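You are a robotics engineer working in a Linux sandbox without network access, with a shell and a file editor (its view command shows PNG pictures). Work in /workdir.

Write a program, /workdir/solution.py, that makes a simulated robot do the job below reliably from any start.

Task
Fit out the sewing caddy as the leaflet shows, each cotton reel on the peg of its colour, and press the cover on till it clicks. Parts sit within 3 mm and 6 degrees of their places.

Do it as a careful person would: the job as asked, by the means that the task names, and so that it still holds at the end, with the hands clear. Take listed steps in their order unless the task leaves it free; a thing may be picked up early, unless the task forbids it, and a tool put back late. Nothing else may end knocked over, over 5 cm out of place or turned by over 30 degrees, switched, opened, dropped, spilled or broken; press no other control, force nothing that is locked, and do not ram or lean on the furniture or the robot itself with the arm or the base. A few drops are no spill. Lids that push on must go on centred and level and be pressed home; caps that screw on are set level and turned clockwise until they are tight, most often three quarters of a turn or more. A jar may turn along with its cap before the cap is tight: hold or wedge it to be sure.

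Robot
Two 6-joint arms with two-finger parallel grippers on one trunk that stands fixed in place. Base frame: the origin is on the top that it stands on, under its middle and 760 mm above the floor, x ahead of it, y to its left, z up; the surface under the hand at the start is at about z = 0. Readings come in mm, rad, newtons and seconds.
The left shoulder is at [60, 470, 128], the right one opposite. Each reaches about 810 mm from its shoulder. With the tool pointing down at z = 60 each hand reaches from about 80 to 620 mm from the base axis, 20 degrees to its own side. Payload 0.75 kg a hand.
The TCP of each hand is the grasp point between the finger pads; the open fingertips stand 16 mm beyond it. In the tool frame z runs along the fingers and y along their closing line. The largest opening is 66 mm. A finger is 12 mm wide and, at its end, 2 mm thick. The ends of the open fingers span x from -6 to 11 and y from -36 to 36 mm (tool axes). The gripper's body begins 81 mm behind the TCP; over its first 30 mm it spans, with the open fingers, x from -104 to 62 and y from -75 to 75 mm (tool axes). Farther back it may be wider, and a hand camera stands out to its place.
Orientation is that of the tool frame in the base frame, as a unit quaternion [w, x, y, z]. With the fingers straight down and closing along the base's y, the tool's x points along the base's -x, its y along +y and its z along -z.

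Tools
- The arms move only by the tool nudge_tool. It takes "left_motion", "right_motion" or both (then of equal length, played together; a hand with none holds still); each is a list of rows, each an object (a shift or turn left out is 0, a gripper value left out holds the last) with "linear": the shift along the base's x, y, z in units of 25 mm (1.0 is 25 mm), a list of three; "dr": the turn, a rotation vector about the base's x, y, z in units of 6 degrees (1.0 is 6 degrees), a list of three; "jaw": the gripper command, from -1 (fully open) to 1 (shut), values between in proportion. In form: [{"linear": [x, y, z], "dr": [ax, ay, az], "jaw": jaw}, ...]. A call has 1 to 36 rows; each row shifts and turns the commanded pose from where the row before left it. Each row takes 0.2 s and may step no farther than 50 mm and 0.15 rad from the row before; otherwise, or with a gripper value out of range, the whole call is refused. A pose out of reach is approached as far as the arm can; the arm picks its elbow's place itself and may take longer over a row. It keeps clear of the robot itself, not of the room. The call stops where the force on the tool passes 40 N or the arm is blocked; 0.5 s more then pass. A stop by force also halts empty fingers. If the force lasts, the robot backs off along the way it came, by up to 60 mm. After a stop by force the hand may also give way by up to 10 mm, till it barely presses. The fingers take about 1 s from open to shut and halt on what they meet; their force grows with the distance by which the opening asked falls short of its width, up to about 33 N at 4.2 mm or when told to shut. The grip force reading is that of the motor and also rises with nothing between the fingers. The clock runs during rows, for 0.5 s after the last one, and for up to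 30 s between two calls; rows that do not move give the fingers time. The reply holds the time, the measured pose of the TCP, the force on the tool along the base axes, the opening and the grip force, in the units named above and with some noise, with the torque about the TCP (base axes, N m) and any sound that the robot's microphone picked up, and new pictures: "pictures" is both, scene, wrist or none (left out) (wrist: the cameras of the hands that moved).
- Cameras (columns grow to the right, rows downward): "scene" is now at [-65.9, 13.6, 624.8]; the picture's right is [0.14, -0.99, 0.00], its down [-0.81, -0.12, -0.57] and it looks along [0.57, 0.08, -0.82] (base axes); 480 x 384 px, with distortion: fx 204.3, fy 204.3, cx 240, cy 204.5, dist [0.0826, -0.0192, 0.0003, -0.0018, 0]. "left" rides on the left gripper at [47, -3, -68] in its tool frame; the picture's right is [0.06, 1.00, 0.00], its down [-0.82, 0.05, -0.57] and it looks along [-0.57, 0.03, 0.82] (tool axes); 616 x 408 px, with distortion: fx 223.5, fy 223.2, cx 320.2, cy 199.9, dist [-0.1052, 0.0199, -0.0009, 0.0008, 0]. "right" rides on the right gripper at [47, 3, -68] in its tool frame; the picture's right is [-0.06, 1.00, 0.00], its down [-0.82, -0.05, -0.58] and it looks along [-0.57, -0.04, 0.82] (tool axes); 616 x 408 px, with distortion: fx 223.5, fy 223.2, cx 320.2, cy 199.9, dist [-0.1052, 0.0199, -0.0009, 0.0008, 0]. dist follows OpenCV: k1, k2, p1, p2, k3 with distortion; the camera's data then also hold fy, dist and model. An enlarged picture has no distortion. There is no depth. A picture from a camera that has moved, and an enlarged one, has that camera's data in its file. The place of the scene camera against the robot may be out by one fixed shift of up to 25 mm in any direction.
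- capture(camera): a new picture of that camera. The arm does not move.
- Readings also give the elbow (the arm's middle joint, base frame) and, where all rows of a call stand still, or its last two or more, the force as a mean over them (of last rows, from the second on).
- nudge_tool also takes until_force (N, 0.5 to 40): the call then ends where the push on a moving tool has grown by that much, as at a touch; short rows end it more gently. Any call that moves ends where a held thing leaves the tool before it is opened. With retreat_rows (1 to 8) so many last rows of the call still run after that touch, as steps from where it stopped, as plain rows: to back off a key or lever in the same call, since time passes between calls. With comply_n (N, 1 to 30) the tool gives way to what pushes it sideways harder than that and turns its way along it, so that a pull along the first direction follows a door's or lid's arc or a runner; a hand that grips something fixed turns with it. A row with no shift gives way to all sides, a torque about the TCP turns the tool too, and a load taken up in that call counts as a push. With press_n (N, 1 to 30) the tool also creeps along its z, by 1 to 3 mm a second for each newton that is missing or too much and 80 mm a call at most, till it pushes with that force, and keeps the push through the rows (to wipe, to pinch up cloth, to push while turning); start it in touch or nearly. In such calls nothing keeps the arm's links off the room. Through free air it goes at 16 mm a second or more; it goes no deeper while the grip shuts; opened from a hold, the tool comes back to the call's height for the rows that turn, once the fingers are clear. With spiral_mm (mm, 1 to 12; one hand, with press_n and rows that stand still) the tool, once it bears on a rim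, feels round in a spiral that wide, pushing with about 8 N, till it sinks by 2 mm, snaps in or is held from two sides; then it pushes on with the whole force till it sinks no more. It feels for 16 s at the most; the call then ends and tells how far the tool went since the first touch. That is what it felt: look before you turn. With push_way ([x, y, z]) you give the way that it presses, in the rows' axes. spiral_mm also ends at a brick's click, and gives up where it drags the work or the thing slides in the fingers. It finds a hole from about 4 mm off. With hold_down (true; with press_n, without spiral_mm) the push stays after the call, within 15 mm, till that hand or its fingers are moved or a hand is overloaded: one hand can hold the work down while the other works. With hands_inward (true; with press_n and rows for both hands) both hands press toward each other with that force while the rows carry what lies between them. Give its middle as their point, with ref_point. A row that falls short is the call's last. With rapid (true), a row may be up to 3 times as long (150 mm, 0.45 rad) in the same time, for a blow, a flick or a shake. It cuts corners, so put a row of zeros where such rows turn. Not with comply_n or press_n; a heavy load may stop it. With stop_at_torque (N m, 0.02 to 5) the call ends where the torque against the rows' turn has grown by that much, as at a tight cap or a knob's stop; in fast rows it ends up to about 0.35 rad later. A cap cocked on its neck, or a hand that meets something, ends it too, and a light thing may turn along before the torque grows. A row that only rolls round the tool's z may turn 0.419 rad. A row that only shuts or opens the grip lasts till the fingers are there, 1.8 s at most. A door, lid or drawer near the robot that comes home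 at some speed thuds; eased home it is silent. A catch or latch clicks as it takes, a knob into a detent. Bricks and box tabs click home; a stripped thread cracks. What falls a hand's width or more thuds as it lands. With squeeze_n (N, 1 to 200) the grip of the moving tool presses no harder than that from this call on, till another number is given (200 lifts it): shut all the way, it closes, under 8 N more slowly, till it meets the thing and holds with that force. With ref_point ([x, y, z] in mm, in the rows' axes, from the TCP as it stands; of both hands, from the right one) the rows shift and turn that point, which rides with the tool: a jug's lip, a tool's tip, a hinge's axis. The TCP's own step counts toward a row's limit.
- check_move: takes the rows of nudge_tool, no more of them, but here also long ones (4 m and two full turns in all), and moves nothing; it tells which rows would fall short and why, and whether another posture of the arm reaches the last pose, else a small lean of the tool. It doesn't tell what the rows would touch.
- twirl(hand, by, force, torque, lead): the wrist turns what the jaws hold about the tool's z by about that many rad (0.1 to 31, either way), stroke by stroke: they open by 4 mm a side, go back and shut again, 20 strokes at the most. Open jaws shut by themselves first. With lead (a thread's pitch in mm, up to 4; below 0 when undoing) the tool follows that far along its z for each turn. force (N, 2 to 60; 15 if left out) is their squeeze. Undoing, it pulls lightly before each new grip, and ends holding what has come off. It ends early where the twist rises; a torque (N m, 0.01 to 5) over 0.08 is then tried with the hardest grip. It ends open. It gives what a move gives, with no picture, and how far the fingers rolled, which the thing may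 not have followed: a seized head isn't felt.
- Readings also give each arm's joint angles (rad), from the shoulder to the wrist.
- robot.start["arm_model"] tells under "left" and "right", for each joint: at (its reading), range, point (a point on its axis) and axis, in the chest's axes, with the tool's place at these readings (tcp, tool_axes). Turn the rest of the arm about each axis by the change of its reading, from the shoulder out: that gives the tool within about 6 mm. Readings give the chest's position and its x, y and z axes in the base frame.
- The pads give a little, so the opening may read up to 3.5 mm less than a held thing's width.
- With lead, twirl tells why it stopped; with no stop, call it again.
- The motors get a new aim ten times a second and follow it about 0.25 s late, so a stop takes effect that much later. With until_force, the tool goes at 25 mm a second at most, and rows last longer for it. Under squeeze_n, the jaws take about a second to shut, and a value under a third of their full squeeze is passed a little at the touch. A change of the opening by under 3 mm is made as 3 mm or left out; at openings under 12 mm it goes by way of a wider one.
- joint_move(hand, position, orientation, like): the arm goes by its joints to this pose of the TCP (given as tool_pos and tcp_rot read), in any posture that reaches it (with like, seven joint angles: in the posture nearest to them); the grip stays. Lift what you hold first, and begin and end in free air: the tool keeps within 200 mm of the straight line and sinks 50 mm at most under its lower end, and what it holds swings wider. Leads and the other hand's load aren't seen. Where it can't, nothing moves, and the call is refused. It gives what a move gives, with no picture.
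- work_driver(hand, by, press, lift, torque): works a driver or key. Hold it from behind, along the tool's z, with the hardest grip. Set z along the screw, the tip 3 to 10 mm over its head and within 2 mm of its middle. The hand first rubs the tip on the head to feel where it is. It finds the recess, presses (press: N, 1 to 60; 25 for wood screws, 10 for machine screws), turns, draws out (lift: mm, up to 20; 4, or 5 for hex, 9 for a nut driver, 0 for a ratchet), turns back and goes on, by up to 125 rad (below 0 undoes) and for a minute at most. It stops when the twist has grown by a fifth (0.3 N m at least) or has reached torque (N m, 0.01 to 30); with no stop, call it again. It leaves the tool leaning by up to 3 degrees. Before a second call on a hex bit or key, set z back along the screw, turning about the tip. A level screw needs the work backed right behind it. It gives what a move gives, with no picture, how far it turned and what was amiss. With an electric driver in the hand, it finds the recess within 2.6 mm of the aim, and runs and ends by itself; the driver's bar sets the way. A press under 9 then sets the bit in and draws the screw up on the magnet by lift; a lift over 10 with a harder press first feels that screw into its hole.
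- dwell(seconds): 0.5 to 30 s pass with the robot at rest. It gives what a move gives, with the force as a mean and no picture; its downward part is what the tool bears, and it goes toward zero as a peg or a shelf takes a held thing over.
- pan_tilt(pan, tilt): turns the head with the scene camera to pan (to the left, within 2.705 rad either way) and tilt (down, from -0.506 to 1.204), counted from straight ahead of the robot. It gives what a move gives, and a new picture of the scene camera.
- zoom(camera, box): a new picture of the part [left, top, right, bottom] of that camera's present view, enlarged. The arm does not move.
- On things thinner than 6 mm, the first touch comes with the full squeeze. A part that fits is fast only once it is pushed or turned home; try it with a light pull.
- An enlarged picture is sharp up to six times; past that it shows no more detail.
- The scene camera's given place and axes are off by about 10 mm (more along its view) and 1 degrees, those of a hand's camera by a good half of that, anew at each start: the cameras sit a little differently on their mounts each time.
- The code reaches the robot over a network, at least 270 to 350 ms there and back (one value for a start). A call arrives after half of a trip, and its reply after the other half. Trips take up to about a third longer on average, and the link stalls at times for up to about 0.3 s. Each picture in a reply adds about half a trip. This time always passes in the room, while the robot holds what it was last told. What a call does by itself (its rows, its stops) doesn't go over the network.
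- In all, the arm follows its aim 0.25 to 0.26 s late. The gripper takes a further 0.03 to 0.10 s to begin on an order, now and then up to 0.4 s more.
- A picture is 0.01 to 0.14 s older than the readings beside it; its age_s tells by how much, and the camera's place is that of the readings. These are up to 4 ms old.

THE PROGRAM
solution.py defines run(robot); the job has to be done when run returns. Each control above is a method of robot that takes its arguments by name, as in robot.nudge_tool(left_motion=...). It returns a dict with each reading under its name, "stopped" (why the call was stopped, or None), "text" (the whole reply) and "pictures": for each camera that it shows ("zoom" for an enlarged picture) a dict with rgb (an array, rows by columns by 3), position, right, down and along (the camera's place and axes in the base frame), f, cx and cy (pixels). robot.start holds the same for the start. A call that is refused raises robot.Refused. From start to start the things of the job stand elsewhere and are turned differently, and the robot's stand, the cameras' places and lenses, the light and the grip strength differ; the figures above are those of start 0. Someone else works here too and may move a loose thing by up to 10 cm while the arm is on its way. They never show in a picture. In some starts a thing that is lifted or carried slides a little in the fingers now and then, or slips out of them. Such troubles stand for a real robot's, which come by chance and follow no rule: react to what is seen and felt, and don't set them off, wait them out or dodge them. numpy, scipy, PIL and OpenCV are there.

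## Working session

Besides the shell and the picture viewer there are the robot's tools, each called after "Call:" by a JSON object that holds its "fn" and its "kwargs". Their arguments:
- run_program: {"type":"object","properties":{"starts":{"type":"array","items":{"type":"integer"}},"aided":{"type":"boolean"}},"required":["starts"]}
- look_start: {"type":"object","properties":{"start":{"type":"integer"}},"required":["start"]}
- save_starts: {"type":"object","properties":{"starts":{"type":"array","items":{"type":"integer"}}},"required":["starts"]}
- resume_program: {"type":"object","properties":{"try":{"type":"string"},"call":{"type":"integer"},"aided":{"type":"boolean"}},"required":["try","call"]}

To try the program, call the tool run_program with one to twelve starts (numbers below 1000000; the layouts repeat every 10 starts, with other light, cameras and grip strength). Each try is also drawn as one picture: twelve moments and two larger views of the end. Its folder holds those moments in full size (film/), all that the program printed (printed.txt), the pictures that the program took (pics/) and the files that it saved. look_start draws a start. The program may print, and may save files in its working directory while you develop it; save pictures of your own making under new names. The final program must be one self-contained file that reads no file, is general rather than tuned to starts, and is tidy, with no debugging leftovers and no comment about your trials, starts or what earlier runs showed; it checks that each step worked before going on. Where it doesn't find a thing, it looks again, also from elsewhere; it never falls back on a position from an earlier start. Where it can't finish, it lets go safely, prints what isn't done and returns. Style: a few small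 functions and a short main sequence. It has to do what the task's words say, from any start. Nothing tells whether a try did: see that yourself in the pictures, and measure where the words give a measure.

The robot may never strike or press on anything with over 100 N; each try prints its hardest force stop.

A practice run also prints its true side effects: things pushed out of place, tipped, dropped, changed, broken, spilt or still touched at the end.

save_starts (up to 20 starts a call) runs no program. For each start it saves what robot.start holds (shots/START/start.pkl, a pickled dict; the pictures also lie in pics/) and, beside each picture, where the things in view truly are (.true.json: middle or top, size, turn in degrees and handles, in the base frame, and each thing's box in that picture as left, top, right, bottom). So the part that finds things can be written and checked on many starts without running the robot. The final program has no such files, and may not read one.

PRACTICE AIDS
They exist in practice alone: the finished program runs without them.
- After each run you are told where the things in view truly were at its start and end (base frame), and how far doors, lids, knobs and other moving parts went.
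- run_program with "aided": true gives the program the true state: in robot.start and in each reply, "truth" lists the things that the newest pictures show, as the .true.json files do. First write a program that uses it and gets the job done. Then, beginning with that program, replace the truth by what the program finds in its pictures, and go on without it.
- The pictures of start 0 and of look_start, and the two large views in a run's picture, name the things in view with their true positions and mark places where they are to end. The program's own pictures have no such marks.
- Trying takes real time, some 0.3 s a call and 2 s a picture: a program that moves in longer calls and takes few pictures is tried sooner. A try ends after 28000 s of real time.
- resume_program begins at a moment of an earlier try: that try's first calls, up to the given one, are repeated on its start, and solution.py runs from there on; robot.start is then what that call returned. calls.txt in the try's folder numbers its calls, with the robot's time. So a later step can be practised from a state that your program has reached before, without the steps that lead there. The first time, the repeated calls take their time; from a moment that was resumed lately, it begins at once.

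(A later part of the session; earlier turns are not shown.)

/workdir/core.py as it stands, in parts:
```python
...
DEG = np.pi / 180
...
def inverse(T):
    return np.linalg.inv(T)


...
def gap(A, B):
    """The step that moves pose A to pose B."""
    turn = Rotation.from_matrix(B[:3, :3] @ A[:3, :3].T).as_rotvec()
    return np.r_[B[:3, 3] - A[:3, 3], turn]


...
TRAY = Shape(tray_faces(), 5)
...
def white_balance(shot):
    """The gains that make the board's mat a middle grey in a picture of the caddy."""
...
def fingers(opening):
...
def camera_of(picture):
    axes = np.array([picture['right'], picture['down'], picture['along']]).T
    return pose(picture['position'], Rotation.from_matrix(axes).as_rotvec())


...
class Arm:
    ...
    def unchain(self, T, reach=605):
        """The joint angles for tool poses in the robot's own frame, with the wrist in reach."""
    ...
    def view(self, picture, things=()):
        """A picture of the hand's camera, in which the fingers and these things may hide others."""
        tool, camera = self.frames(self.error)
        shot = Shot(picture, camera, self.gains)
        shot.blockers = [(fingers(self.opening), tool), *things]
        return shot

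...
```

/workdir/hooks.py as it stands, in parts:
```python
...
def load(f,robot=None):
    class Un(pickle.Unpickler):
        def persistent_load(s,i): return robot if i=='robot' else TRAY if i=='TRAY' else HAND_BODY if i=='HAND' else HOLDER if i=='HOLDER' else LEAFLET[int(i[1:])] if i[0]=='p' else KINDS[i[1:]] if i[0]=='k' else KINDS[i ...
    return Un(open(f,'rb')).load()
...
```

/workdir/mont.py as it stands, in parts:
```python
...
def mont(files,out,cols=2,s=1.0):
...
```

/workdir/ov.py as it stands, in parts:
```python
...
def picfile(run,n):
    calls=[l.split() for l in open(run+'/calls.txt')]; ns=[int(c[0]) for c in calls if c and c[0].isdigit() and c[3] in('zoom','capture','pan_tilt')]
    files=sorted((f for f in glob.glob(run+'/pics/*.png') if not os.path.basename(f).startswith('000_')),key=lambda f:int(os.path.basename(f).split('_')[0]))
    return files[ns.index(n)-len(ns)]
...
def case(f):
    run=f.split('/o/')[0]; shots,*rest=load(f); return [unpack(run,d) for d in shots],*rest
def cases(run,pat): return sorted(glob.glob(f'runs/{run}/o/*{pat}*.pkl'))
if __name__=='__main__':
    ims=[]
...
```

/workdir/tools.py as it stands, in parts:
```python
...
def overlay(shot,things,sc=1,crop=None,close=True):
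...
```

View /workdir/v/a.png

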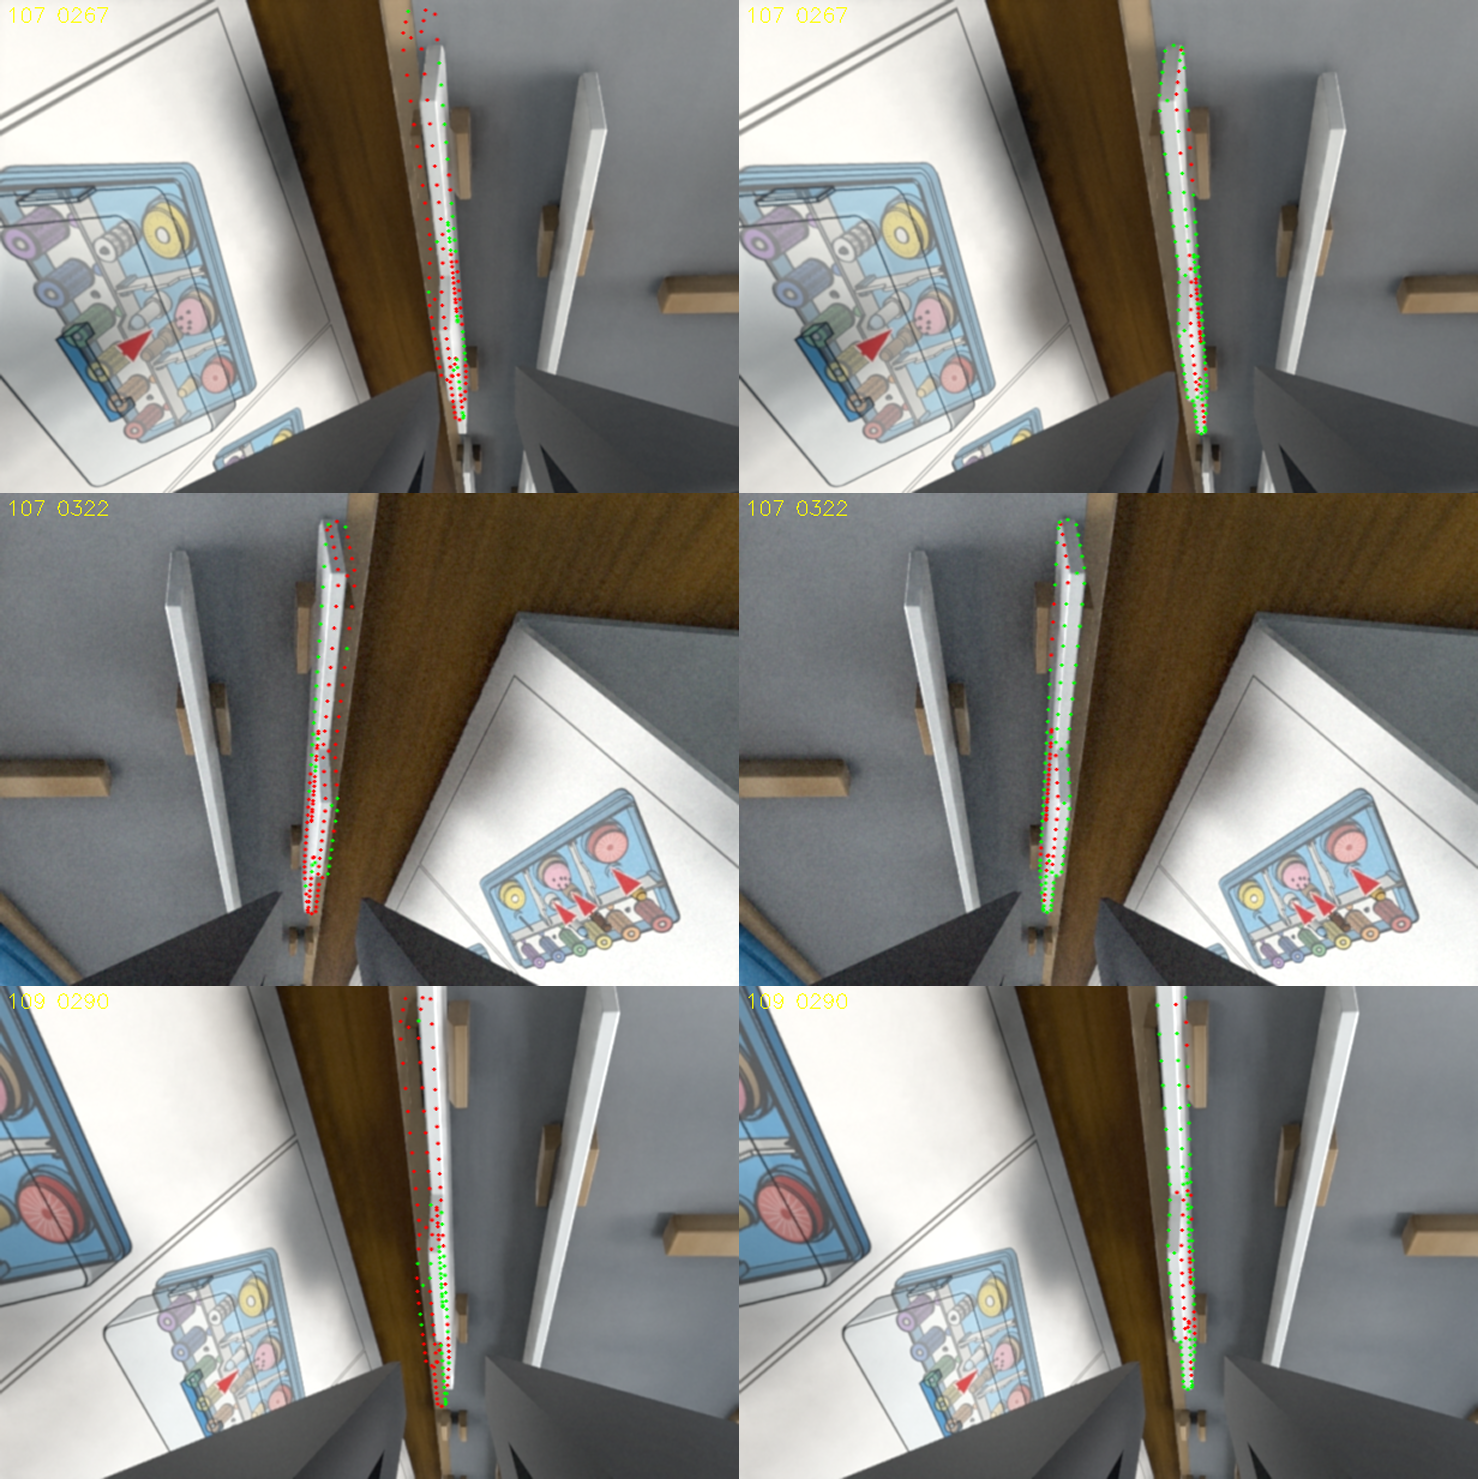

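```bash
cd /workdir; for r in runs/0{37,40,45}_start*; do echo -n "${r:5} "; awk '/== step 7/,/== step 9/' $r/log.txt | awk '/plan/{p=$3" "$4" y"$7$8} /grip 0.0/{printf " %s:", p; sx=0; st=0} /in_hand/{match($0,/divider \[[^]]*\] share/); s=substr($0,RSTART+9,RLENGTH-16); split(s,a," "); sx+=a[1]; st+=a[5]; match($0,/share [0-9.]* n [0-9]*/); printf " %s", substr($0,RSTART+7,RLENGTH-7)} /grip 8.0/{printf " => %.1f %.1f", sx, st} /== step 8/{printf " |"}' | sed 's/ n /,/g'; echo; done
```

```text
037_start64  r0.6 90/35>-0/35 y-75.725.7]: .74,149 .78,157 .73,128 => 2.4 -1.6 | l0.2 -90/25>-0/25 y73.925.1]: .65,122 .66,122 .76,131 => 0.7 -0.3
037_start65  l0.3 -90/25>-0/25 y75.27.6]: .91,112 .83,99 .96,105 => -0.7 -1.4 | r0.6 90/30>-0/30 y-74.924.8]: .87,116 .84,142 .94,111 => 1.5 -0.2
037_start66  l0.2 -90/25>-0/25 y73.624.2]: .87,129 .88,128 .96,107 => -0.5 0.2 | r0.6 90/30>-0/30 y-78.724.9]: .79,156 .82,161 .74,131 => 0.1 -0.6
037_start67  l0.3 -90/25>-0/25 y75.526.2]: .70,85 .75,85 .93,97 => -1.8 -0.1 | r0.6 90/35>-0/35 y-74.826.4]: .71,128 .78,142 .75,124 => 1.6 -1.2
037_start68  l0.3 -90/25>-0/25 y75.125.4]: .90,115 .91,112 .92,103 => -0.9 1.1 | r0.5 90/30>-0/30 y-74.727.1]: .66,84 .73,95 .89,101 .91,125 .97,104 => 0.4 0.0
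037_start69  l0.4 -90/25>-0/25 y75.28.9]: .80,111 .80,109 .92,108 => 1.2 -0.4 | r0.4 90/30>-0/30 y-78.523.5]: .77,103 .89,119 .88,94 => 1.7 -0.0
037_start70  l0.3 -90/25>-0/25 y75.225.7]: .68,121 .74,136 .93,99 => 0.1 -1.7 | r0.6 90/30>-0/30 y-74.726.5]: .83,124 .88,128 .96,102 => 1.2 -0.6
037_start71  r0.2 90/25>-0/25 y-75.426.: .73,136 .78,148 .81,98 => 1.8 -1.5 | l-0.0 -90/20>-0/20 y74.25.5]: .71,132 .77,142 .80,135 => 1.8 -1.3
037_start72  l0.6 -90/35>-0/35 y-74.528.: .78,69 .82,80 .62,83 .83,122 .96,96 => 0.4 2.4 | l-0.1 -90/10>-0/10 y74.728.6]: .80,116 .74,106 .88,114 => -1.0 1.6
037_start73  l-0.0 -90/20>-0/20 y74.726.2]: .88,138 .82,126 .77,102 => -0.1 -1.2 | r0.1 90/20>-0/20 y-74.924.3]: .72,153 .89,138 .87,114 => -1.9 -0.8
037_start74  r0.6 90/30>-0/30 y-75.925.3]: .77,142 .78,144 .81,144 => 2.0 -2.0 | l0.2 -90/25>-0/25 y73.925.3]: .76,110 .76,105 .80,106 => -0.1 1.1
037_start75  r0.7 90/35>-0/35 y-76.625.3]: .70,105 .92,90 .91,89 => -0.4 0.2 | l0.5 -90/24>-0/25 y76.430.: .76,132 .79,135 .73,114 => 1.3 -0.7
040_start76  r0.6 90/35>-0/35 y-76.25.8]: .87,85 .91,92 .88,98 => -1.4 2.1 | l0.2 -90/25>-0/25 y74.424.6]: .92,122 .96,125 .94,108 => 0.6 -1.0
040_start77  r0.8 90/35>-0/35 y-74.626.3]: .70,79 .83,85 .90,90 => 0.4 -4.4 | l0.3 -90/30>-0/30 y74.926.2]: .91,107 .93,110 .88,100 => -1.0 0.8
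040_start78  l0.3 -89/25>-0/25 y75.325.: .83,137 .79,126 .87,105 => -1.9 -0.1 | r0.6 90/30>-0/30 y-75.926.5]: .74,113 .77,109 .76,108 => 1.5 -0.7
040_start79  l0.4 -90/25>-0/25 y74.527.9]: .87,129 .91,133 .93,106 => 0.5 -0.1 | r0.5 90/30>-0/30 y-80.222.3]: .83,125 .90,133 .93,106 => 0.3 -0.2
040_start80  r0.6 90/35>-0/35 y-75.326.: .83,89 .86,114 .92,95 => -0.1 -0.1 | l0.3 -90/25>-0/25 y76.25.7]: .79,170 .83,174 .95,104 => -0.3 -0.6
040_start81  l-0.0 -90/20>-0/20 y75.226.2]: .91,138 .85,122 .91,112 => -0.0 0.6 | r0.0 90/20>-0/20 y-77.126.3]: .92,144 .95,142 .91,107 => 0.9 -0.3
040_start82  l-0.1 -90/10>-0/10 y74.627.3]: .87,170 .80,153 .88,153 => -1.4 0.4 | r0.4 90/30>-0/30 y-76.524.3]: .84,92 .94,104 .93,99 => 0.1 0.0
040_start83  l-0.0 -90/20>-0/20 y74.225.9]: .88,147 .86,136 .93,112 => -0.7 -0.2 | r0.1 90/20>-0/20 y-74.925.: .87,113 .90,113 .90,103 => -1.6 -0.5
040_start84  r0.6 90/30>-0/30 y-77.124.9]: .68,115 .75,126 .73,121 => -1.4 0.2 | l0.2 -90/25>-0/25 y73.924.9]: .79,158 .83,161 .83,132 => 1.0 -0.3
040_start85  l0.3 -90/25>-0/25 y74.627.3]: .76,97 .75,101 .90,99 => -1.0 0.5 | r0.6 90/30>-0/30 y-76.225.3]: .75,134 .80,143 .74,121 => -0.7 -0.3
040_start86  l0.2 -90/25>-0/25 y75.725.8]: .86,109 .91,110 .94,107 => -1.1 0.2 | r0.5 90/30>-0/30 y-76.526.6]: .82,94 .90,103 .88,97 => -0.2 1.4
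040_start87  l0.3 -90/25>-0/25 y75.125.9]: .75,124 .78,122 .88,98 => 0.4 -2.8 | r0.7 90/35>-0/35 y-76.326.1]: .68,129 .79,147 .74,156 .65,136 .72,134 => 0.4 11.1
045_start100  l0.3 -90/25>-0/25 y74.625.9]: .95,139 .91,128 .92,107 => -0.2 1.1 | r0.6 90/30>-0/30 y-75.525.7]: .90,116 .95,122 .94,100 => 0.2 0.4
045_start101  l-0.0 -90/20>-0/20 y74.425.6]: .72,117 .79,126 .86,109 => 1.0 0.2 | r0.0 90/20>-0/20 y-75.525.5]: .90,126 .89,122 .89,110 => 0.4 1.0
045_start102  l-0.1 -90/10>-0/10 y74.327.2]: .86,198 .85,186 .98,142 => -0.7 0.2 | r0.4 90/30>-0/30 y-76.24.: .83,161 .88,167 .98,115 => 0.6 0.1
045_start103  r0.2 90/25>-0/25 y-74.825.8]: .75,122 .80,129 .76,125 => -0.5 1.3 | l-0.0 -90/20>-0/20 y74.326.4]: .89,126 .91,125 .90,109 => -1.3 -0.7
045_start104  r0.6 90/30>-0/30 y-75.925.1]: .74,136 .82,152 .77,140 => 0.0 0.1 | l0.2 -90/25>-0/25 y74.525.4]: .77,113 .85,114 .93,102 => 0.3 0.2
045_start105  r0.7 90/35>-0/35 y-74.125.7]: .84,152 .88,154 .98,100 => 1.7 -0.2 | l0.3 -90/25>-0/25 y73.827.2]: .69,97 .76,102 .84,89 => -1.2 0.2
045_start106  l0.2 -90/25>-0/25 y75.224.5]: .74,126 .76,128 .77,120 .83,96 => 1.6 -0.9 | r0.6 90/30>-0/30 y-78.25.1]: .76,141 .84,155 .74,113 => 0.4 -0.5
045_start107  r1.0 89/34>-0/35 y-67.528.9]: .44,75 .57,97 .75,56 .73,60 .79,73 .76,56 .87,65 .81,60 => -11.5 22.5 | l0.3 -90/25>-0/25 y75.126.: .83,149 .87,156 .96,107 => -0.8 0.2
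045_start108  l0.3 -90/25>-0/25 y75.325.4]: .75,156 .82,167 .77,124 => -1.1 -0.3 | r0.6 90/30>-0/30 y-75.426.9]: .75,150 .82,162 .91,100 => 0.1 -0.2
045_start109  l0.4 -90/25>-0/25 y75.729.2]: .92,142 .93,137 .94,113 => 1.5 -0.1 | r0.5 90/30>-0/30 y-81.223.7]: .90,94 .97,101 .99,102 => 2.2 0.3
045_start110  l0.3 -90/25>-0/25 y75.125.9]: .78,106 .87,109 .90,103 => -2.7 2.0 | r0.6 90/30>-0/30 y-75.126.4]: .76,81 .87,92 .94,100 => -0.5 1.5
045_start111  l-0.0 -90/20>-0/20 y76.827.: .86,181 .93,150 .96,120 => 0.6 -0.3 | r0.0 90/20>-0/20 y-75.825.6]: .82,131 .88,137 .91,109 => 0.2 -1.0
```

```bash
cd /workdir; export OMP_NUM_THREADS=1 OPENBLAS_NUM_THREADS=1; cat > t73.py <<'E'
from ov import *
ims=[]
f=cases('045_start107','0277')[0]
shots,kind,T,cov,R=case(f)
print(np.sqrt(np.diag(cov))/U)
for s in shots[:2]:
    im=overlay(s,[(kind.shape,T)],sc=2 if s is shots[0] else 1.3,crop=(160,0,480,270) if s is shots[0] else None); ims.append(im)
s=shots[0]; ims.append(overlay(s,[(TRAY,np.eye(4))],close=False,sc=1.3))
f=cases('045_start107','0281')[0]
shots,kind,T,cov,R=case(f)
s=shots[0]; ims.append(overlay(s,[(TRAY,np.eye(4))],close=False,sc=1.3))
mont(ims,'v/a.png',2,1)
E
python t73.py; sed -n 2,120p runs/045_start107/log.txt | grep -E "plan|sight|calib|== step" | cut -c1-130
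```

```text
[ 5.6  0.8  5.   2.4 15.   2.7]
[58] == step 0 reel rack t=68
[58]   plan l0.7 0/30>-0/30 at [146.1   0.   35.5] tilt 0
[60]   refine reel rack [ 0.   1.8 -0.7  0.2 -0.3  0.1] share 0.90 n 511 at [146.2   1.8  34.8] axis [-0.5 -0.2] agree 0.96 sight<
[61]   plan l0.2 0/31>-0/30 at [146.2   1.8  34.8] tilt 1
[73]   calib False [0. 0. 0. 0. 0. 0.]
[85] == step 1 red reel t=148
[85]   plan l-0.2 0/25>-45/25 at [132.4 178.   27.3] tilt 0
[87]   refine red reel [-0.5 -0.   0.6  0.   0.3  0. ] share 0.90 n 233 at [130.9 177.8  27.4] axis [ 0.2 -0. ] agree 0.93 sight<a
[88]   plan l-0.3 -0/20>-45/20 at [130.9 177.8  27.4] tilt 0
[109] == step 2 orange reel t=185
[109]   plan l-0.4 -45/15>-75/15 at [198.4 159.9  27.8] tilt 0
[111]   refine orange reel [-0.2  0.2  0.2  0.3  0.6 -0. ] share 0.90 n 230 at [196.5 158.7  27.7] axis [-0.1  0.1] agree 0.89 sig
[112]   plan l-0.4 -45/15>-75/15 at [196.5 158.7  27.7] tilt 0
[138] == step 3 yellow reel t=231
[138]   plan l-0.3 -75/10>-60/10 at [ 64.3 177.7  28. ] tilt 0
[140]   refine yellow reel [ 0.   0.2  0.3 -0.  -0.1  0. ] share 0.91 n 223 at [ 62.9 176.   27.7] axis [-0.2  0.1] agree 0.86 sig
[141]   plan l-0.3 -75/10>-60/10 at [ 62.9 176.   27.7] tilt 0
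[166] == step 4 green reel t=276
[166]   plan l6.5 -180/-38>15/50 at [274.2 287.5  12.3] tilt 90
[168]   refine green reel [ 1.1  0.4 -1.4  0.  -1.5 -0.4] share 0.87 n 225 at [273.1 288.2   9.5] axis [-57.3  -0.2] agree 0.96 si
[169]   plan l6.5 -180/-30>15/60 at [273.1 288.2   9.5] tilt 91
[169]   plan l0.7 -180/-6>45/-5 at [273.1 288.2   9.5] tilt 91
[171]   refine green reel [ 0.2  0.   0.2 -0.   0.5 -0.4] share 0.65 n 109 at [273.2 287.7  12.5] axis [57.3  0.7] agree 0.94 sigh
[172]   plan l0.1 -179/-15>45/-15 at [273.2 287.7  12.5] tilt 90
[182]   plan l2.1 45/-35>15/55 at [101.  177.   21.8] tilt 90
[184]   refine green reel [-0.3 -0.3 -1.2 -0.6  0.6 -0.1] share 0.72 n 186 at [100.6 177.8  19.5] axis [40.9 40.1] agree 0.96 sigh
[185]   plan l1.7 44/-36>15/55 at [100.6 177.8  19.5] tilt 91
[192]   calib False [0. 0. 0. 0. 0. 0.]
[195]   calib False [0. 0. 0. 0. 0. 0.]
[210] == step 5 blue reel t=373
[210]   plan l0.1 -15/25>-75/25 at [ 95.9 374.8  18. ] tilt 0
[212]   refine blue reel [-0.2  0.2  0.2  0.5  0.4  0. ] share 0.89 n 222 at [ 94.3 373.2  18.6] axis [ 0.4 -0.6] agree 0.94 sight
[213]   plan l-0.3 -15/24>-75/25 at [ 94.3 373.2  18.6] tilt 1
[239] == step 6 purple reel t=423
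[239]   plan l0.4 -75/25>-75/25 at [147.4 259.4  27.5] tilt 0
[241]   refine purple reel [ 0.1  0.2  0.2  0.1 -0.2 -0. ] share 0.88 n 219 at [144.9 256.8  27.4] axis [-0.2 -0.1] agree 0.96 sig
[242]   plan l0.4 -75/25>-75/25 at [144.9 256.8  27.4] tilt 0
[264] == step 7 short divider t=465
```

View /workdir/v/a.png

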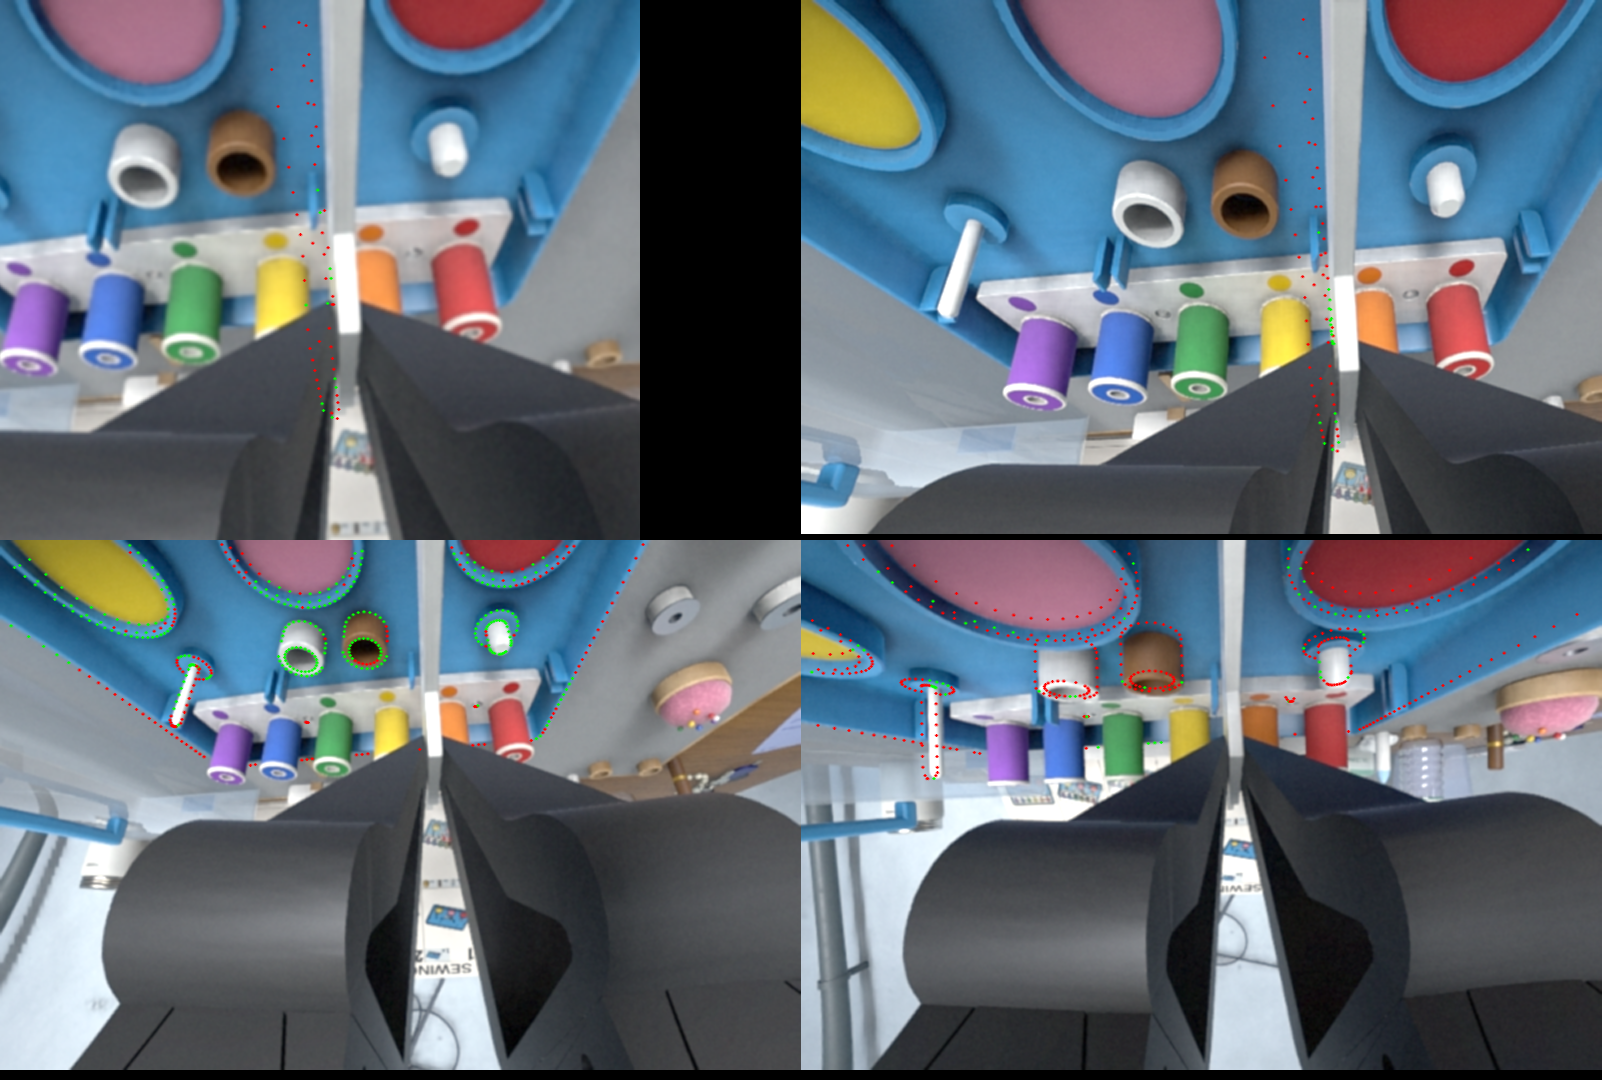

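```bash
cd /workdir; cat src/50_setup.py; head -62 runs/045_start107/calls.txt | cut -c1-110; export OMP_NUM_THREADS=1 OPENBLAS_NUM_THREADS=1; cat > t74.py <<'E'
from hooks import *
import glob
np.set_printoptions(precision=1,suppress=True,linewidth=190)
for run in sorted(glob.glob('runs/045_start*')+glob.glob('runs/040_start*')):
    fs=sorted(glob.glob(run+'/state_*.pkl'))
    b0,_=load(fs[0]); b1,_=load(fs[-1])
    for a0,a1 in zip(b0.arms,b1.arms):
        u=np.r_[1,1,1,[DEG]*6,1,1,1,[DEG]*3]
        print(run[-7:],a0.side[0],'j',(a0.error/u)[3:9],'cam',(a0.error/u)[9:],'later',(a1.error/u)[9:])
E
python t74.py
```

```text
# ---------------------------------------------------------------- getting ready

class Unfinished(Exception):
    """A step that could not be done."""


def around(T, *half):
    """The corners of a box about a pose."""
    return apply(T, np.array(list(itertools.product((-1, 1), repeat=3))) * half)


def park(arm):
    """Takes the arm up and out to its own side, clear of the work and of the head's view."""
    heading = arm.bearing(apply(arm.base, arm.root * [1, 1.2, 1] + 300 * X))
    rest = aim(apply(pose(arm.shoulder, heading * Z), [270, 0, 170]), heading, 0)
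    for attempt in range(5):
        if np.linalg.norm(gap(arm.tool, rest)) < 25:
            return
        if arm.go(raised(arm.tool, max(230 - arm.tool[2, 3], 0)), rest):
            arm.anchor(arm.joints(rest)[0] if attempt else arm.q)
    raise Unfinished(f'the {arm.side} arm is stuck')


def find_tray(robot):
    """The head's wide view, and the tray's pose as the head sees it from the robot's frame."""
    for pan, tilt in ((.2, 1), (-.2, .9), (.6, .9)):
        picture = robot.pan_tilt(pan=pan, tilt=tilt)['pictures']['scene']
        wide = Shot(picture, camera_of(picture))
        mask = cv2.morphologyEx(np.uint8(likeness(wide.rgb, NAMES.index('tray')) > .5),
                                cv2.MORPH_OPEN, np.ones((3, 3)))
        outlines = cv2.findContours(mask, cv2.RETR_EXTERNAL, cv2.CHAIN_APPROX_SIMPLE)[0]
        for outline in sorted(outlines, key=cv2.contourArea, reverse=True)[:3]:
            corners = np.float32(wide.on_level(outline[:, 0], 25)[:, :2])
            middle, size, angle = cv2.minAreaRect(corners)
            angle = (angle + 90 * (size[0] > size[1]) + 90) % 180 - 90
            guesses = [pose((*middle, 0), (angle + turn) * DEG * Z) for turn in (0, 180)]
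            shot = enlarge(robot, wide, around(guesses[0], 120, 160, 30))
            found = max((search(shot, TRAY, T, spread(8, 8, 15, 1, 1, 2)) for T in guesses),
                        key=lambda found: found.count)
            if found.share > .45:
                return wide, found.pose
    raise Unfinished('the tray was not found')


def viewpoint(point, heading, lean, distance):
    """The tool pose whose fingers point at a point from this far."""
    return aim(point, heading, lean) @ pose(-distance * Z)


def calibrate(arm):
    """Shows the hand's camera its own fingers, and the caddy from several sides."""
    views = ((0, 10, 170), (50, 15, 140), (-50, 25, 150), (10, 35, 170), (-90, 0, 140), (0, 0, 200))
    fingers_seen = views_taken = 0
    for turn, lean, distance in views:
        heading = arm.bearing(np.zeros(3)) - arm.outward * turn * DEG
        arm.go(viewpoint((0, 30 * arm.outward, 20), heading, lean * DEG, distance))
        if fingers_seen < 2:
            shot = arm.look(points=around(arm.tool, 20, 55, 20))
            shot.blockers = []
            fingers_seen += arm.calibrate(shot, fingers(arm.opening), carried=True)
        shot = arm.look()
        if arm.calibrate(shot, TRAY):
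            arm.gains, views_taken = white_balance(shot), views_taken + 1
        if views_taken == 4 and fingers_seen:
            return
    raise Unfinished(f'the {arm.side} arm could not be calibrated')


def get_ready(robot, arms):
    """Parks the arms, finds the caddy and takes it as the frame; gives the head's view."""
    for arm in arms:
        arm.anchor(arm.q)
        park(arm)
    head, tray = find_tray(robot)
    head.camera = inverse(tray) @ head.camera
    head.gains = white_balance(head)
    for arm in arms:
        arm.base = inverse(pose(tray[:3, 3] * [1, 1, 0], np.arctan2(tray[1, 0], tray[0, 0]) * Z))
        calibrate(arm)
        park(arm)
    return head


1 0.9 s joint_move
2 5.1 s nudge_tool
3 6.2 s joint_move
4 11.7 s nudge_tool
5 13.3 s pan_tilt
6 13.8 s zoom
7 19.5 s nudge_tool
8 19.9 s zoom
9 20.6 s capture
10 24.4 s nudge_tool
11 24.8 s zoom
12 25.5 s capture
13 30.7 s nudge_tool
14 31.0 s capture
15 35.0 s nudge_tool
16 35.5 s capture
17 41.2 s nudge_tool
18 46.5 s nudge_tool
19 46.9 s zoom
20 47.7 s capture
21 51.5 s nudge_tool
22 51.9 s zoom
23 52.5 s capture
24 57.6 s nudge_tool
25 58.1 s capture
26 62.1 s nudge_tool
27 62.5 s capture
28 68.3 s nudge_tool
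29 68.7 s zoom
30 69.2 s zoom
31 69.8 s zoom
32 70.4 s zoom
33 71.0 s zoom
34 71.6 s zoom
35 72.2 s zoom
36 72.7 s zoom
37 73.3 s zoom
38 73.8 s zoom
39 74.5 s zoom
40 75.1 s zoom
41 75.6 s zoom
42 76.3 s zoom
43 77.0 s zoom
44 77.6 s zoom
45 78.1 s zoom
46 78.7 s zoom
47 79.3 s zoom
48 79.8 s zoom
49 80.4 s zoom
50 81.0 s zoom
51 81.6 s zoom
52 82.3 s zoom
53 82.9 s zoom
54 83.5 s zoom
55 84.1 s zoom
56 84.6 s zoom
57 85.2 s zoom
58 85.8 s zoom
59 112.1 s nudge_tool
60 112.6 s zoom
61 113.4 s check_move
62 115.6 s nudge_tool
start76 l j [-0.6  0.5 -0.2 -3.5  1.5 -0.7] cam [ 2.6  7.1  2.5  0.4 -0.6 -0.2] later [ 2.3  6.2  2.8  0.1 -0.5 -0.5]
start76 r j [-1.5  0.3 -0.4  3.3  0.4 -1. ] cam [-1.5  0.2  2.5  0.2  0.2  0.8] later [-1.5 -0.   2.6  0.2  0.1  0.7]
start77 l j [-0.9  0.   0.   1.1  0.6 -0.1] cam [ 0.5  5.7 -5.7 -0.7 -0.7 -0.1] later [ 0.4  5.3 -5.3 -0.8 -0.7 -0.2]
start77 r j [ 1.3 -0.3 -0.1 -5.  -0.9 -2.5] cam [-1.7 -3.5  2.3 -0.1  0.2  0.1] later [-1.7 -3.7  2.4 -0.2  0.2  0.1]
start78 l j [-0.8  0.2 -0.2 -0.1  0.9 -2.8] cam [ 7.9 -0.6 -6.4 -0.7 -0.3  0.4] later [ 8.  -1.3 -6.3 -0.8 -0.4  0.3]
start78 r j [ 0.7 -0.3 -0.1 -0.9  0.6 -0.5] cam [-8.2  5.8  2.7 -0.1 -0.1  0.1] later [-8.3  5.7  2.7 -0.1 -0.1  0.1]
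start79 l j [-1.2 -0.6  0.2  3.6 -0.6 -5.5] cam [ 7.5  5.7 -2.9 -0.  -0.3 -0.3] later [ 7.5  6.2 -2.6  0.1 -0.4 -0.2]
start79 r j [-0.4  0.7 -0.   4.2  1.1 -2.5] cam [ 0.8  1.1 -5.1  0.2 -0.  -0. ] later [ 0.8  1.  -4.8  0.2 -0.1 -0.1]
start80 l j [-0.4 -0.   0.  -1.9  0.5  0.1] cam [ 4.7 -2.7 -0.6  0.1  0.2 -0.3] later [ 4.8 -3.  -0.4  0.   0.1 -0.4]
start80 r j [-1.6  0.3 -0.2  4.8 -0.8  2.9] cam [-2.5  0.2 -3.   0.4  0.1  0.6] later [-2.6  0.2 -2.9  0.4  0.1  0.6]
start81 l j [-0.9 -0.  -0.  -0.7 -1.7  0.1] cam [ 0.2  6.7 -4.3  1.   0.2  0.8] later [ 0.4  5.3 -4.2  0.5  0.   0.4]
start81 r j [ 0.9  0.4 -0.7 -1.1  3.1 -2. ] cam [ 9.7 -3.  -0.5 -0.2 -0.3 -0.1] later [ 9.6 -3.2 -0.4 -0.2 -0.3 -0.1]
start82 l j [-1.2 -0.2 -0.3  1.6  0.8  0.3] cam [ 0.5  5.1  3.3 -0.5 -0.2 -0.5] later [ 0.5  4.9  3.4 -0.5 -0.2 -0.6]
start82 r j [ 0.   0.3  0.1 -1.3  0.2  5. ] cam [-1.6 -0.8  2.7  0.6 -0.2  0.1] later [-1.6 -0.7  2.8  0.6 -0.3  0.1]
start83 l j [-1.  -0.  -0.1 -0.  -1.8 -1. ] cam [ 6.3  1.6 -4.1 -0.5 -0.3 -0.3] later [ 6.3  0.9 -3.9 -0.7 -0.3 -0.4]
start83 r j [ 0.7  0.5 -0.6 -3.2  1.3 -0.5] cam [-4.9 -1.6  0.4  0.4  0.5 -0.3] later [-5.1 -1.7  0.4  0.4  0.6 -0.3]
start84 l j [ 0.1 -0.1  0.3 -1.9  0.4 -1.1] cam [ 7.3 -7.  -8.3 -0.1 -0.4  0.2] later [ 7.2 -7.  -8.1 -0.  -0.4  0.3]
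start84 r j [-0.3  0.2 -0.2  3.4  1.  -1.6] cam [-6.8  3.  -3.6  0.1  0.  -0.3] later [-6.8  3.1 -3.6  0.1  0.1 -0.3]
start85 l j [ 0.6  0.  -0.6 -2.8  1.6  0.1] cam [-8.5 -1.1 -1.8 -0.5  0.5 -0.3] later [-8.4 -0.8 -1.8 -0.4  0.4 -0.3]
start85 r j [ 1.   0.  -0.2 -2.4  0.3  1.3] cam [ 3.   7.5  1.   0.2 -0.1  0.2] later [ 2.9  7.3  1.2  0.2 -0.1  0.2]
start86 l j [-0.1  0.2 -0.1 -3.4  1.5 -0.5] cam [-4.4  2.9 -4.1 -0.2 -0.2  0.2] later [-4.7  2.1 -3.8 -0.5 -0.2  0.1]
start86 r j [-0.9  0.2 -0.1  3.1  0.2 -0.9] cam [-0.1 -5.6 -8.2 -0.6  0.3  0.6] later [-0.  -5.2 -8.2 -0.4  0.2  0.7]
start87 l j [-1.3 -0.2  0.1  1.   0.6 -0.6] cam [-3.2 -1.   4.3 -0.3 -0.5 -0.3] later [-3.2 -1.3  4.4 -0.4 -0.5 -0.4]
start87 r j [ 2.1 -0.3  0.1 -5.  -1.  -2.2] cam [-1.4  4.3  3.9  0.2 -0.2  0.2] later [-1.3  4.2  4.1  0.2 -0.3  0.2]
tart100 l j [-0.3 -0.3  0.3 -1.8  0.4  0. ] cam [ 1.6  3.2 -5.1 -0.2  0.3  0.1] later [ 1.6  3.1 -4.9 -0.2  0.2  0.1]
tart100 r j [-1.6  0.5 -0.4  4.8 -0.7  3. ] cam [ 9.1 -2.4 -5.7  0.2  0.3  0.2] later [ 8.9 -2.7 -5.5  0.1  0.4  0.1]
tart101 l j [-0.3  0.1 -0.2 -1.  -1.7  0.2] cam [ 4.6 -1.7 -5.7 -0.2 -0.8 -0.4] later [ 4.3 -1.6 -5.3 -0.2 -0.9 -0.4]
tart101 r j [ 0.5  0.4 -0.7 -1.1  3.  -2.2] cam [ 0.4 -0.9 -5.3  0.1 -0.5  0.4] later [ 0.3 -1.2 -5.2 -0.  -0.5  0.3]
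tart102 l j [-0.5 -0.3 -0.4  1.6  0.9  0.2] cam [ 3.5 -4.5 -0.5 -0.5  0.4 -0.2] later [ 3.2 -4.1 -0.4 -0.5  0.5 -0.1]
tart102 r j [ 0.6  0.5  0.  -1.2  0.3  4.8] cam [  3.    3.  -10.3   0.1  -0.6   0.4] later [  2.9   2.7 -10.1  -0.1  -0.6   0.3]
tart103 l j [-0.6 -0.1 -0.  -0.2 -1.8 -1.1] cam [ 1.9  1.7 -0.6  0.9 -0.2 -0.5] later [ 1.7  1.2 -0.2  0.8 -0.2 -0.6]
tart103 r j [ 1.2  0.3 -0.5 -3.2  1.3 -0.5] cam [-7.8  4.   5.7  0.2  0.8  0.2] later [-7.9  3.7  5.8  0.1  0.8  0.1]
tart104 l j [ 0.6  0.   0.1 -1.9  0.4 -1.3] cam [ 1.8 -0.7  0.2 -0.1  0.3  0.2] later [ 1.7 -0.8  0.5 -0.1  0.3  0.2]
tart104 r j [-0.1  0.4 -0.2  3.4  1.  -1.9] cam [ 0.7  3.1 -2.   0.2 -0.1  0.3] later [ 0.5  3.1 -1.8  0.2 -0.1  0.3]
tart105 l j [ 0.5  0.2 -0.6 -2.7  1.7 -0.2] cam [-1.8 -0.2  7.5 -0.2 -0.3  0.2] later [-2.1 -0.5  7.7 -0.3 -0.3  0.1]
tart105 r j [ 0.5  0.1 -0.2 -2.3  0.3  1. ] cam [ 5.  -5.8 -6.7 -0.  -0.6  0. ] later [ 4.9 -6.4 -6.4 -0.3 -0.7 -0.1]
tart106 l j [ 0.4  0.3 -0.2 -3.5  1.5 -0.3] cam [ 1.6 -1.4  0.8 -0.3 -0.4 -0.1] later [ 1.7 -0.7  1.  -0.1 -0.5  0. ]
tart106 r j [-0.6  0.3 -0.3  3.5  0.3 -0.7] cam [ 5.6  8.2 -0.1 -0.3  0.3  0.4] later [ 5.3  8.4  0.2 -0.3  0.3  0.5]
tart107 l j [-0.4 -0.2  0.1  1.   0.5 -0.3] cam [ 0.1 -2.2  3.9 -0.3 -0.1 -0.6] later [ 0.1 -2.4  4.  -0.4 -0.  -0.6]
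tart107 r j [ 1.  -1.6  1.2 -5.3 -2.1 -2. ] cam [-8.9 -0.3 10.2  0.3  1.4  1.6] later [-7.8 -0.1  9.7  0.5  0.7  1.7]
tart108 l j [-1.7  0.1 -0.1 -0.   0.9 -3.1] cam [ 6.8 -6.8 -9.9 -0.3 -0.2 -0.5] later [ 6.9 -7.5 -9.7 -0.5 -0.3 -0.7]
tart108 r j [-0.1 -0.1 -0.2 -1.   0.6 -0.8] cam [ 2.6  3.5 -6.2  0.1  0.3 -0.6] later [ 2.5  3.4 -6.1  0.1  0.3 -0.6]
tart109 l j [-1.4 -0.5  0.3  3.5 -0.7 -5.3] cam [  2.6   5.7 -10.6  -0.4  -0.   -0.4] later [  2.5   6.1 -10.5  -0.3  -0.   -0.3]
tart109 r j [-0.9  0.7 -0.1  4.4  1.2 -2.6] cam [-7.4 -1.   6.1  0.6 -0.2  0.6] later [-7.5 -1.3  6.3  0.5 -0.2  0.6]
tart110 l j [ 0.9 -0.1  0.1 -1.9  0.5  0.2] cam [-0.8 -0.7 -5.1 -0.2  0.3 -0.5] later [-0.9 -0.6 -4.9 -0.2  0.3 -0.5]
tart110 r j [-0.5  0.3 -0.2  4.7 -0.7  2.9] cam [-0.4 -0.6 -1.3  0.1 -0.2  0. ] later [-0.6 -0.5 -1.2  0.2 -0.1  0. ]
tart111 l j [-0.3  0.1 -0.3 -1.  -1.7 -0. ] cam [ 5.8  8.4 -7.4  0.1 -0.3  0.2] later [ 5.9  7.8 -7.2 -0.  -0.4  0. ]
tart111 r j [ 0.9  0.6 -0.8 -1.1  3.1 -2.2] cam [ 9.5 -0.7 -7.8 -0.1 -0.6 -0.5] later [ 9.3 -0.8 -7.7 -0.1 -0.5 -0.5]
```

```bash
cd /workdir; ls runs/045_start107/pics | head -30; cat runs/045_start107/pics/*right*.json | head -c 900; echo; ls runs/045_start107 | head -50; ls runs/041_start88; ls runs/041_start88/pics | head -20; ls shots | tr '\n' ' '
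```

```text
000_left.json
000_left.png
000_right.json
000_right.png
000_scene.json
000_scene.png
007_scene.json
007_scene.png
008_zoom.json
008_zoom.png
011_zoom.json
011_zoom.png
012_left.json
012_left.png
014_zoom.json
014_zoom.png
016_left.json
016_left.png
019_left.json
019_left.png
021_left.json
021_left.png
026_zoom.json
026_zoom.png
027_right.json
027_right.png
029_zoom.json
029_zoom.png
031_right.json
031_right.png
{"position": [238.8, -27.2, 325.7], "right": [0.0501, 0.9985, -0.0222], "down": [0.823, -0.0287, 0.5673], "along": [0.5659, -0.0467, -0.8232], "f": 223.5, "cx": 320.2, "cy": 199.9, "fy": 223.2, "dist": [-0.1052, 0.0199, -0.0009, 0.0008, 0], "model": "radial", "age_s": 0.017}{"position": [272.7, -92.6, 245.3], "right": [-0.8556, 0.5174, 0.0127], "down": [0.3748, 0.6024, 0.7048], "along": [0.357, 0.6078, -0.7093], "f": 223.5, "cx": 320.2, "cy": 199.9, "fy": 223.2, "dist": [-0.1052, 0.0199, -0.0009, 0.0008, 0], "model": "radial", "age_s": 0.032}{"position": [350.6, -97.0, 200.4], "right": [-0.9179, -0.3966, -0.0149], "down": [-0.2893, 0.6432, 0.7089], "along": [-0.2716, 0.6551, -0.7051], "f": 223.5, "cx": 320.2, "cy": 199.9, "fy": 223.2, "dist": [-0.1052, 0.0199, -0.0009, 0.0008, 0], "model": "radial", "age_s": 0.029}{"position": [180.4, -35.0, 188.7], "right": [-0.2415, 0.9684, -0.0623], "
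calls.txt
film
film.png
log.txt
moves.pkl
o
pics
printed.txt
solution.py
state_00_58.pkl
state_01_85.pkl
state_02_109.pkl
state_03_138.pkl
state_04_166.pkl
state_05_210.pkl
state_06_239.pkl
state_07_264.pkl
state_08_319.pkl
state_09_1034.pkl
state_09_350.pkl
state_09_564.pkl
state_09_774.pkl
state_09_824.pkl
state_09_877.pkl
state_09_931.pkl
state_09_984.pkl
survey_0058.jpg
survey_0058.pkl
survey_0564.jpg
survey_0564.pkl
survey_0774.jpg
survey_0774.pkl
survey_0824.jpg
survey_0824.pkl
survey_0877.jpg
survey_0877.pkl
survey_0931.jpg
survey_0931.pkl
survey_0984.jpg
survey_0984.pkl
survey_1034.jpg
survey_1034.pkl
calls.txt
film
film.png
pics
printed.txt
solution.py
000_left.json
000_left.png
000_right.json
000_right.png
000_scene.json
000_scene.png
007_scene.json
007_scene.png
008_zoom.json
008_zoom.png
011_zoom.json
011_zoom.png
012_left.json
012_left.png
014_zoom.json
014_zoom.png
016_left.json
016_left.png
019_left.json
019_left.png
0 1 2 3 4 5 6 7 8 9 
```

```bash
cd /workdir; export OMP_NUM_THREADS=1 OPENBLAS_NUM_THREADS=1; cat > t75.py <<'E'
"""replay of set-up calibration"""
from ov import *
import core
u15=np.r_[1,1,1,[DEG]*6,1,1,1,[DEG]*3]
def pic(f):
    p=json.load(open(f[:-3]+'json')); p['rgb']=np.array(Image.open(f).convert('RGB')); return p
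def setup_pics(run):
    files=sorted((f for f in glob.glob(run+'/pics/*.png') if not os.path.basename(f).startswith('000_')),key=lambda f:int(os.path.basename(f).split('_')[0]))[:30]
    out={'left':[],'right':[]}; z=None
    for f in files[2:]:
        t=f.split('_')[-1][:-4]
        if t=='zoom': z=f
        elif t in out: out[t].append((z,f)); z=None
    return out
def fresh(run):
    b,_=load(sorted(glob.glob(run+'/state_00*.pkl'))[0])
    for a in b.arms:
        a.final=a.error; a.error=np.zeros(15); a.gains=np.ones(3); a.opening=65.9
        a.cov=np.diag(np.r_[20, 20, 4, np.array([2, .6, .8, 3.5, 2, 2]) * DEG,6, 4, 12, np.full(3, .6 * DEG)] ** 2)
    return b.arms
def look(a,f):
    p=pic(f); a.q=a.unchain(camera_of(p)@inverse(a.mount))[0]; return a.view(p)
LAST={}
for nm in ('search','fit'):
    def mk(f):
        def g(*a,**k):
            r=f(*a,**k); LAST['r']=r; LAST['a']=a; return r
        return g
    setattr(core,nm,mk(getattr(core,nm)))
def replay(run,side,ims=None):
    a=[a for a in fresh(run) if a.side==side][0]; out=[]
    for z,f in setup_pics(run)[side][:4]:
        for name in (z,f):
            if name is None: continue
            s=look(a,name)
            if name is z: s.blockers=[]; ok=RAW['calibrate'](a,s,fingers(a.opening),carried=True)
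            else:
                ok=RAW['calibrate'](a,s,TRAY)
                if ok: a.gains=white_balance(s)
            r=LAST['r']; _,shape,prior,cov=LAST['a'][:4]; g=gap(prior,r.pose)
            out.append(('F' if name is z else 'T',r.share,r.count,np.sqrt(g@inverse(cov)@g)))
            if ims is not None: print(out[-1],g/U,a.error/u15); ims.append(overlay(s,[(shape,r.pose)],close=False))
    return a,out
if __name__=='__main__':
    if len(sys.argv)>2:
        ims=[]; a,out=replay('runs/'+sys.argv[1],sys.argv[2],ims); print(a.final/u15); mont(ims,'v/a.png',2,1.2)
    else:
        for run in sorted(glob.glob('runs/'+sys.argv[1]+'*')):
            for side in ('left','right'):
                a,out=replay(run,side); print(run[5:],side[0],' '.join('%s%.2f,%d,%.1f'%o for o in out),(a.error/u15)[[4,5,12,13,14]],flush=True)
E
python t75.py 045_start107 right
```

```text
('F', 0.4652777777777778, 67, np.float64(3.04832365396805)) [-5.9 -7.9 10.3 -0.2 -0.4  1.5] [ 0.   0.   0.   0.   0.   0.   0.   0.   0.  -7.8 -1.3 11.8 -0.4 -0.   1.3]
('T', 0.7528455284552845, 463, np.float64(2.403340460419667)) [ 11.1  -4.9 -14.5  -3.7  -3.8   3.7] [-2.4 -9.2  2.8  1.8 -0.5 -0.6 -4.7 -0.2 -1.9 -7.8 -1.3 11.7 -0.5 -0.   1.4]
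('F', 0.5277777777777778, 76, np.float64(0.7846151516812655)) [ 0.1  0.   0.1 -0.1  0.1  0.3] [-2.1 -9.3  2.9  1.8 -0.5 -0.6 -4.8 -0.2 -1.8 -7.8 -1.2 11.8 -0.4 -0.1  1.4]
('T', 0.7184325108853411, 495, np.float64(4.745229352717473)) [-5.6 -1.4 -0.7  0.1  0.1  0.2] [  4.5 -13.2   1.2   1.6  -0.5  -0.9  -5.8  -0.6  -1.8  -8.9  -0.6  11.    0.    1.2   1.6]
('T', 0.8611111111111112, 589, np.float64(6.070476761128506)) [ 5.3 -0.8 -1.2  0.5  0.9 -0.6] [ -0.5 -17.3  10.    1.5   0.5  -0.8  -5.6  -1.9  -1.5  -8.9  -0.   10.8   0.4   1.2   1.7]
('T', 0.7968992248062016, 514, np.float64(7.646768633514198)) [ 4.2  1.7  6.  -0.2 -0.1 -0.6] [  4.7 -11.7   2.1   1.   -1.6   1.2  -5.3  -2.1  -2.   -8.9  -0.3  10.2   0.3   1.4   1.6]
[  4.7 -11.7   2.1   1.   -1.6   1.2  -5.3  -2.1  -2.   -8.9  -0.3  10.2   0.3   1.4   1.6]
```

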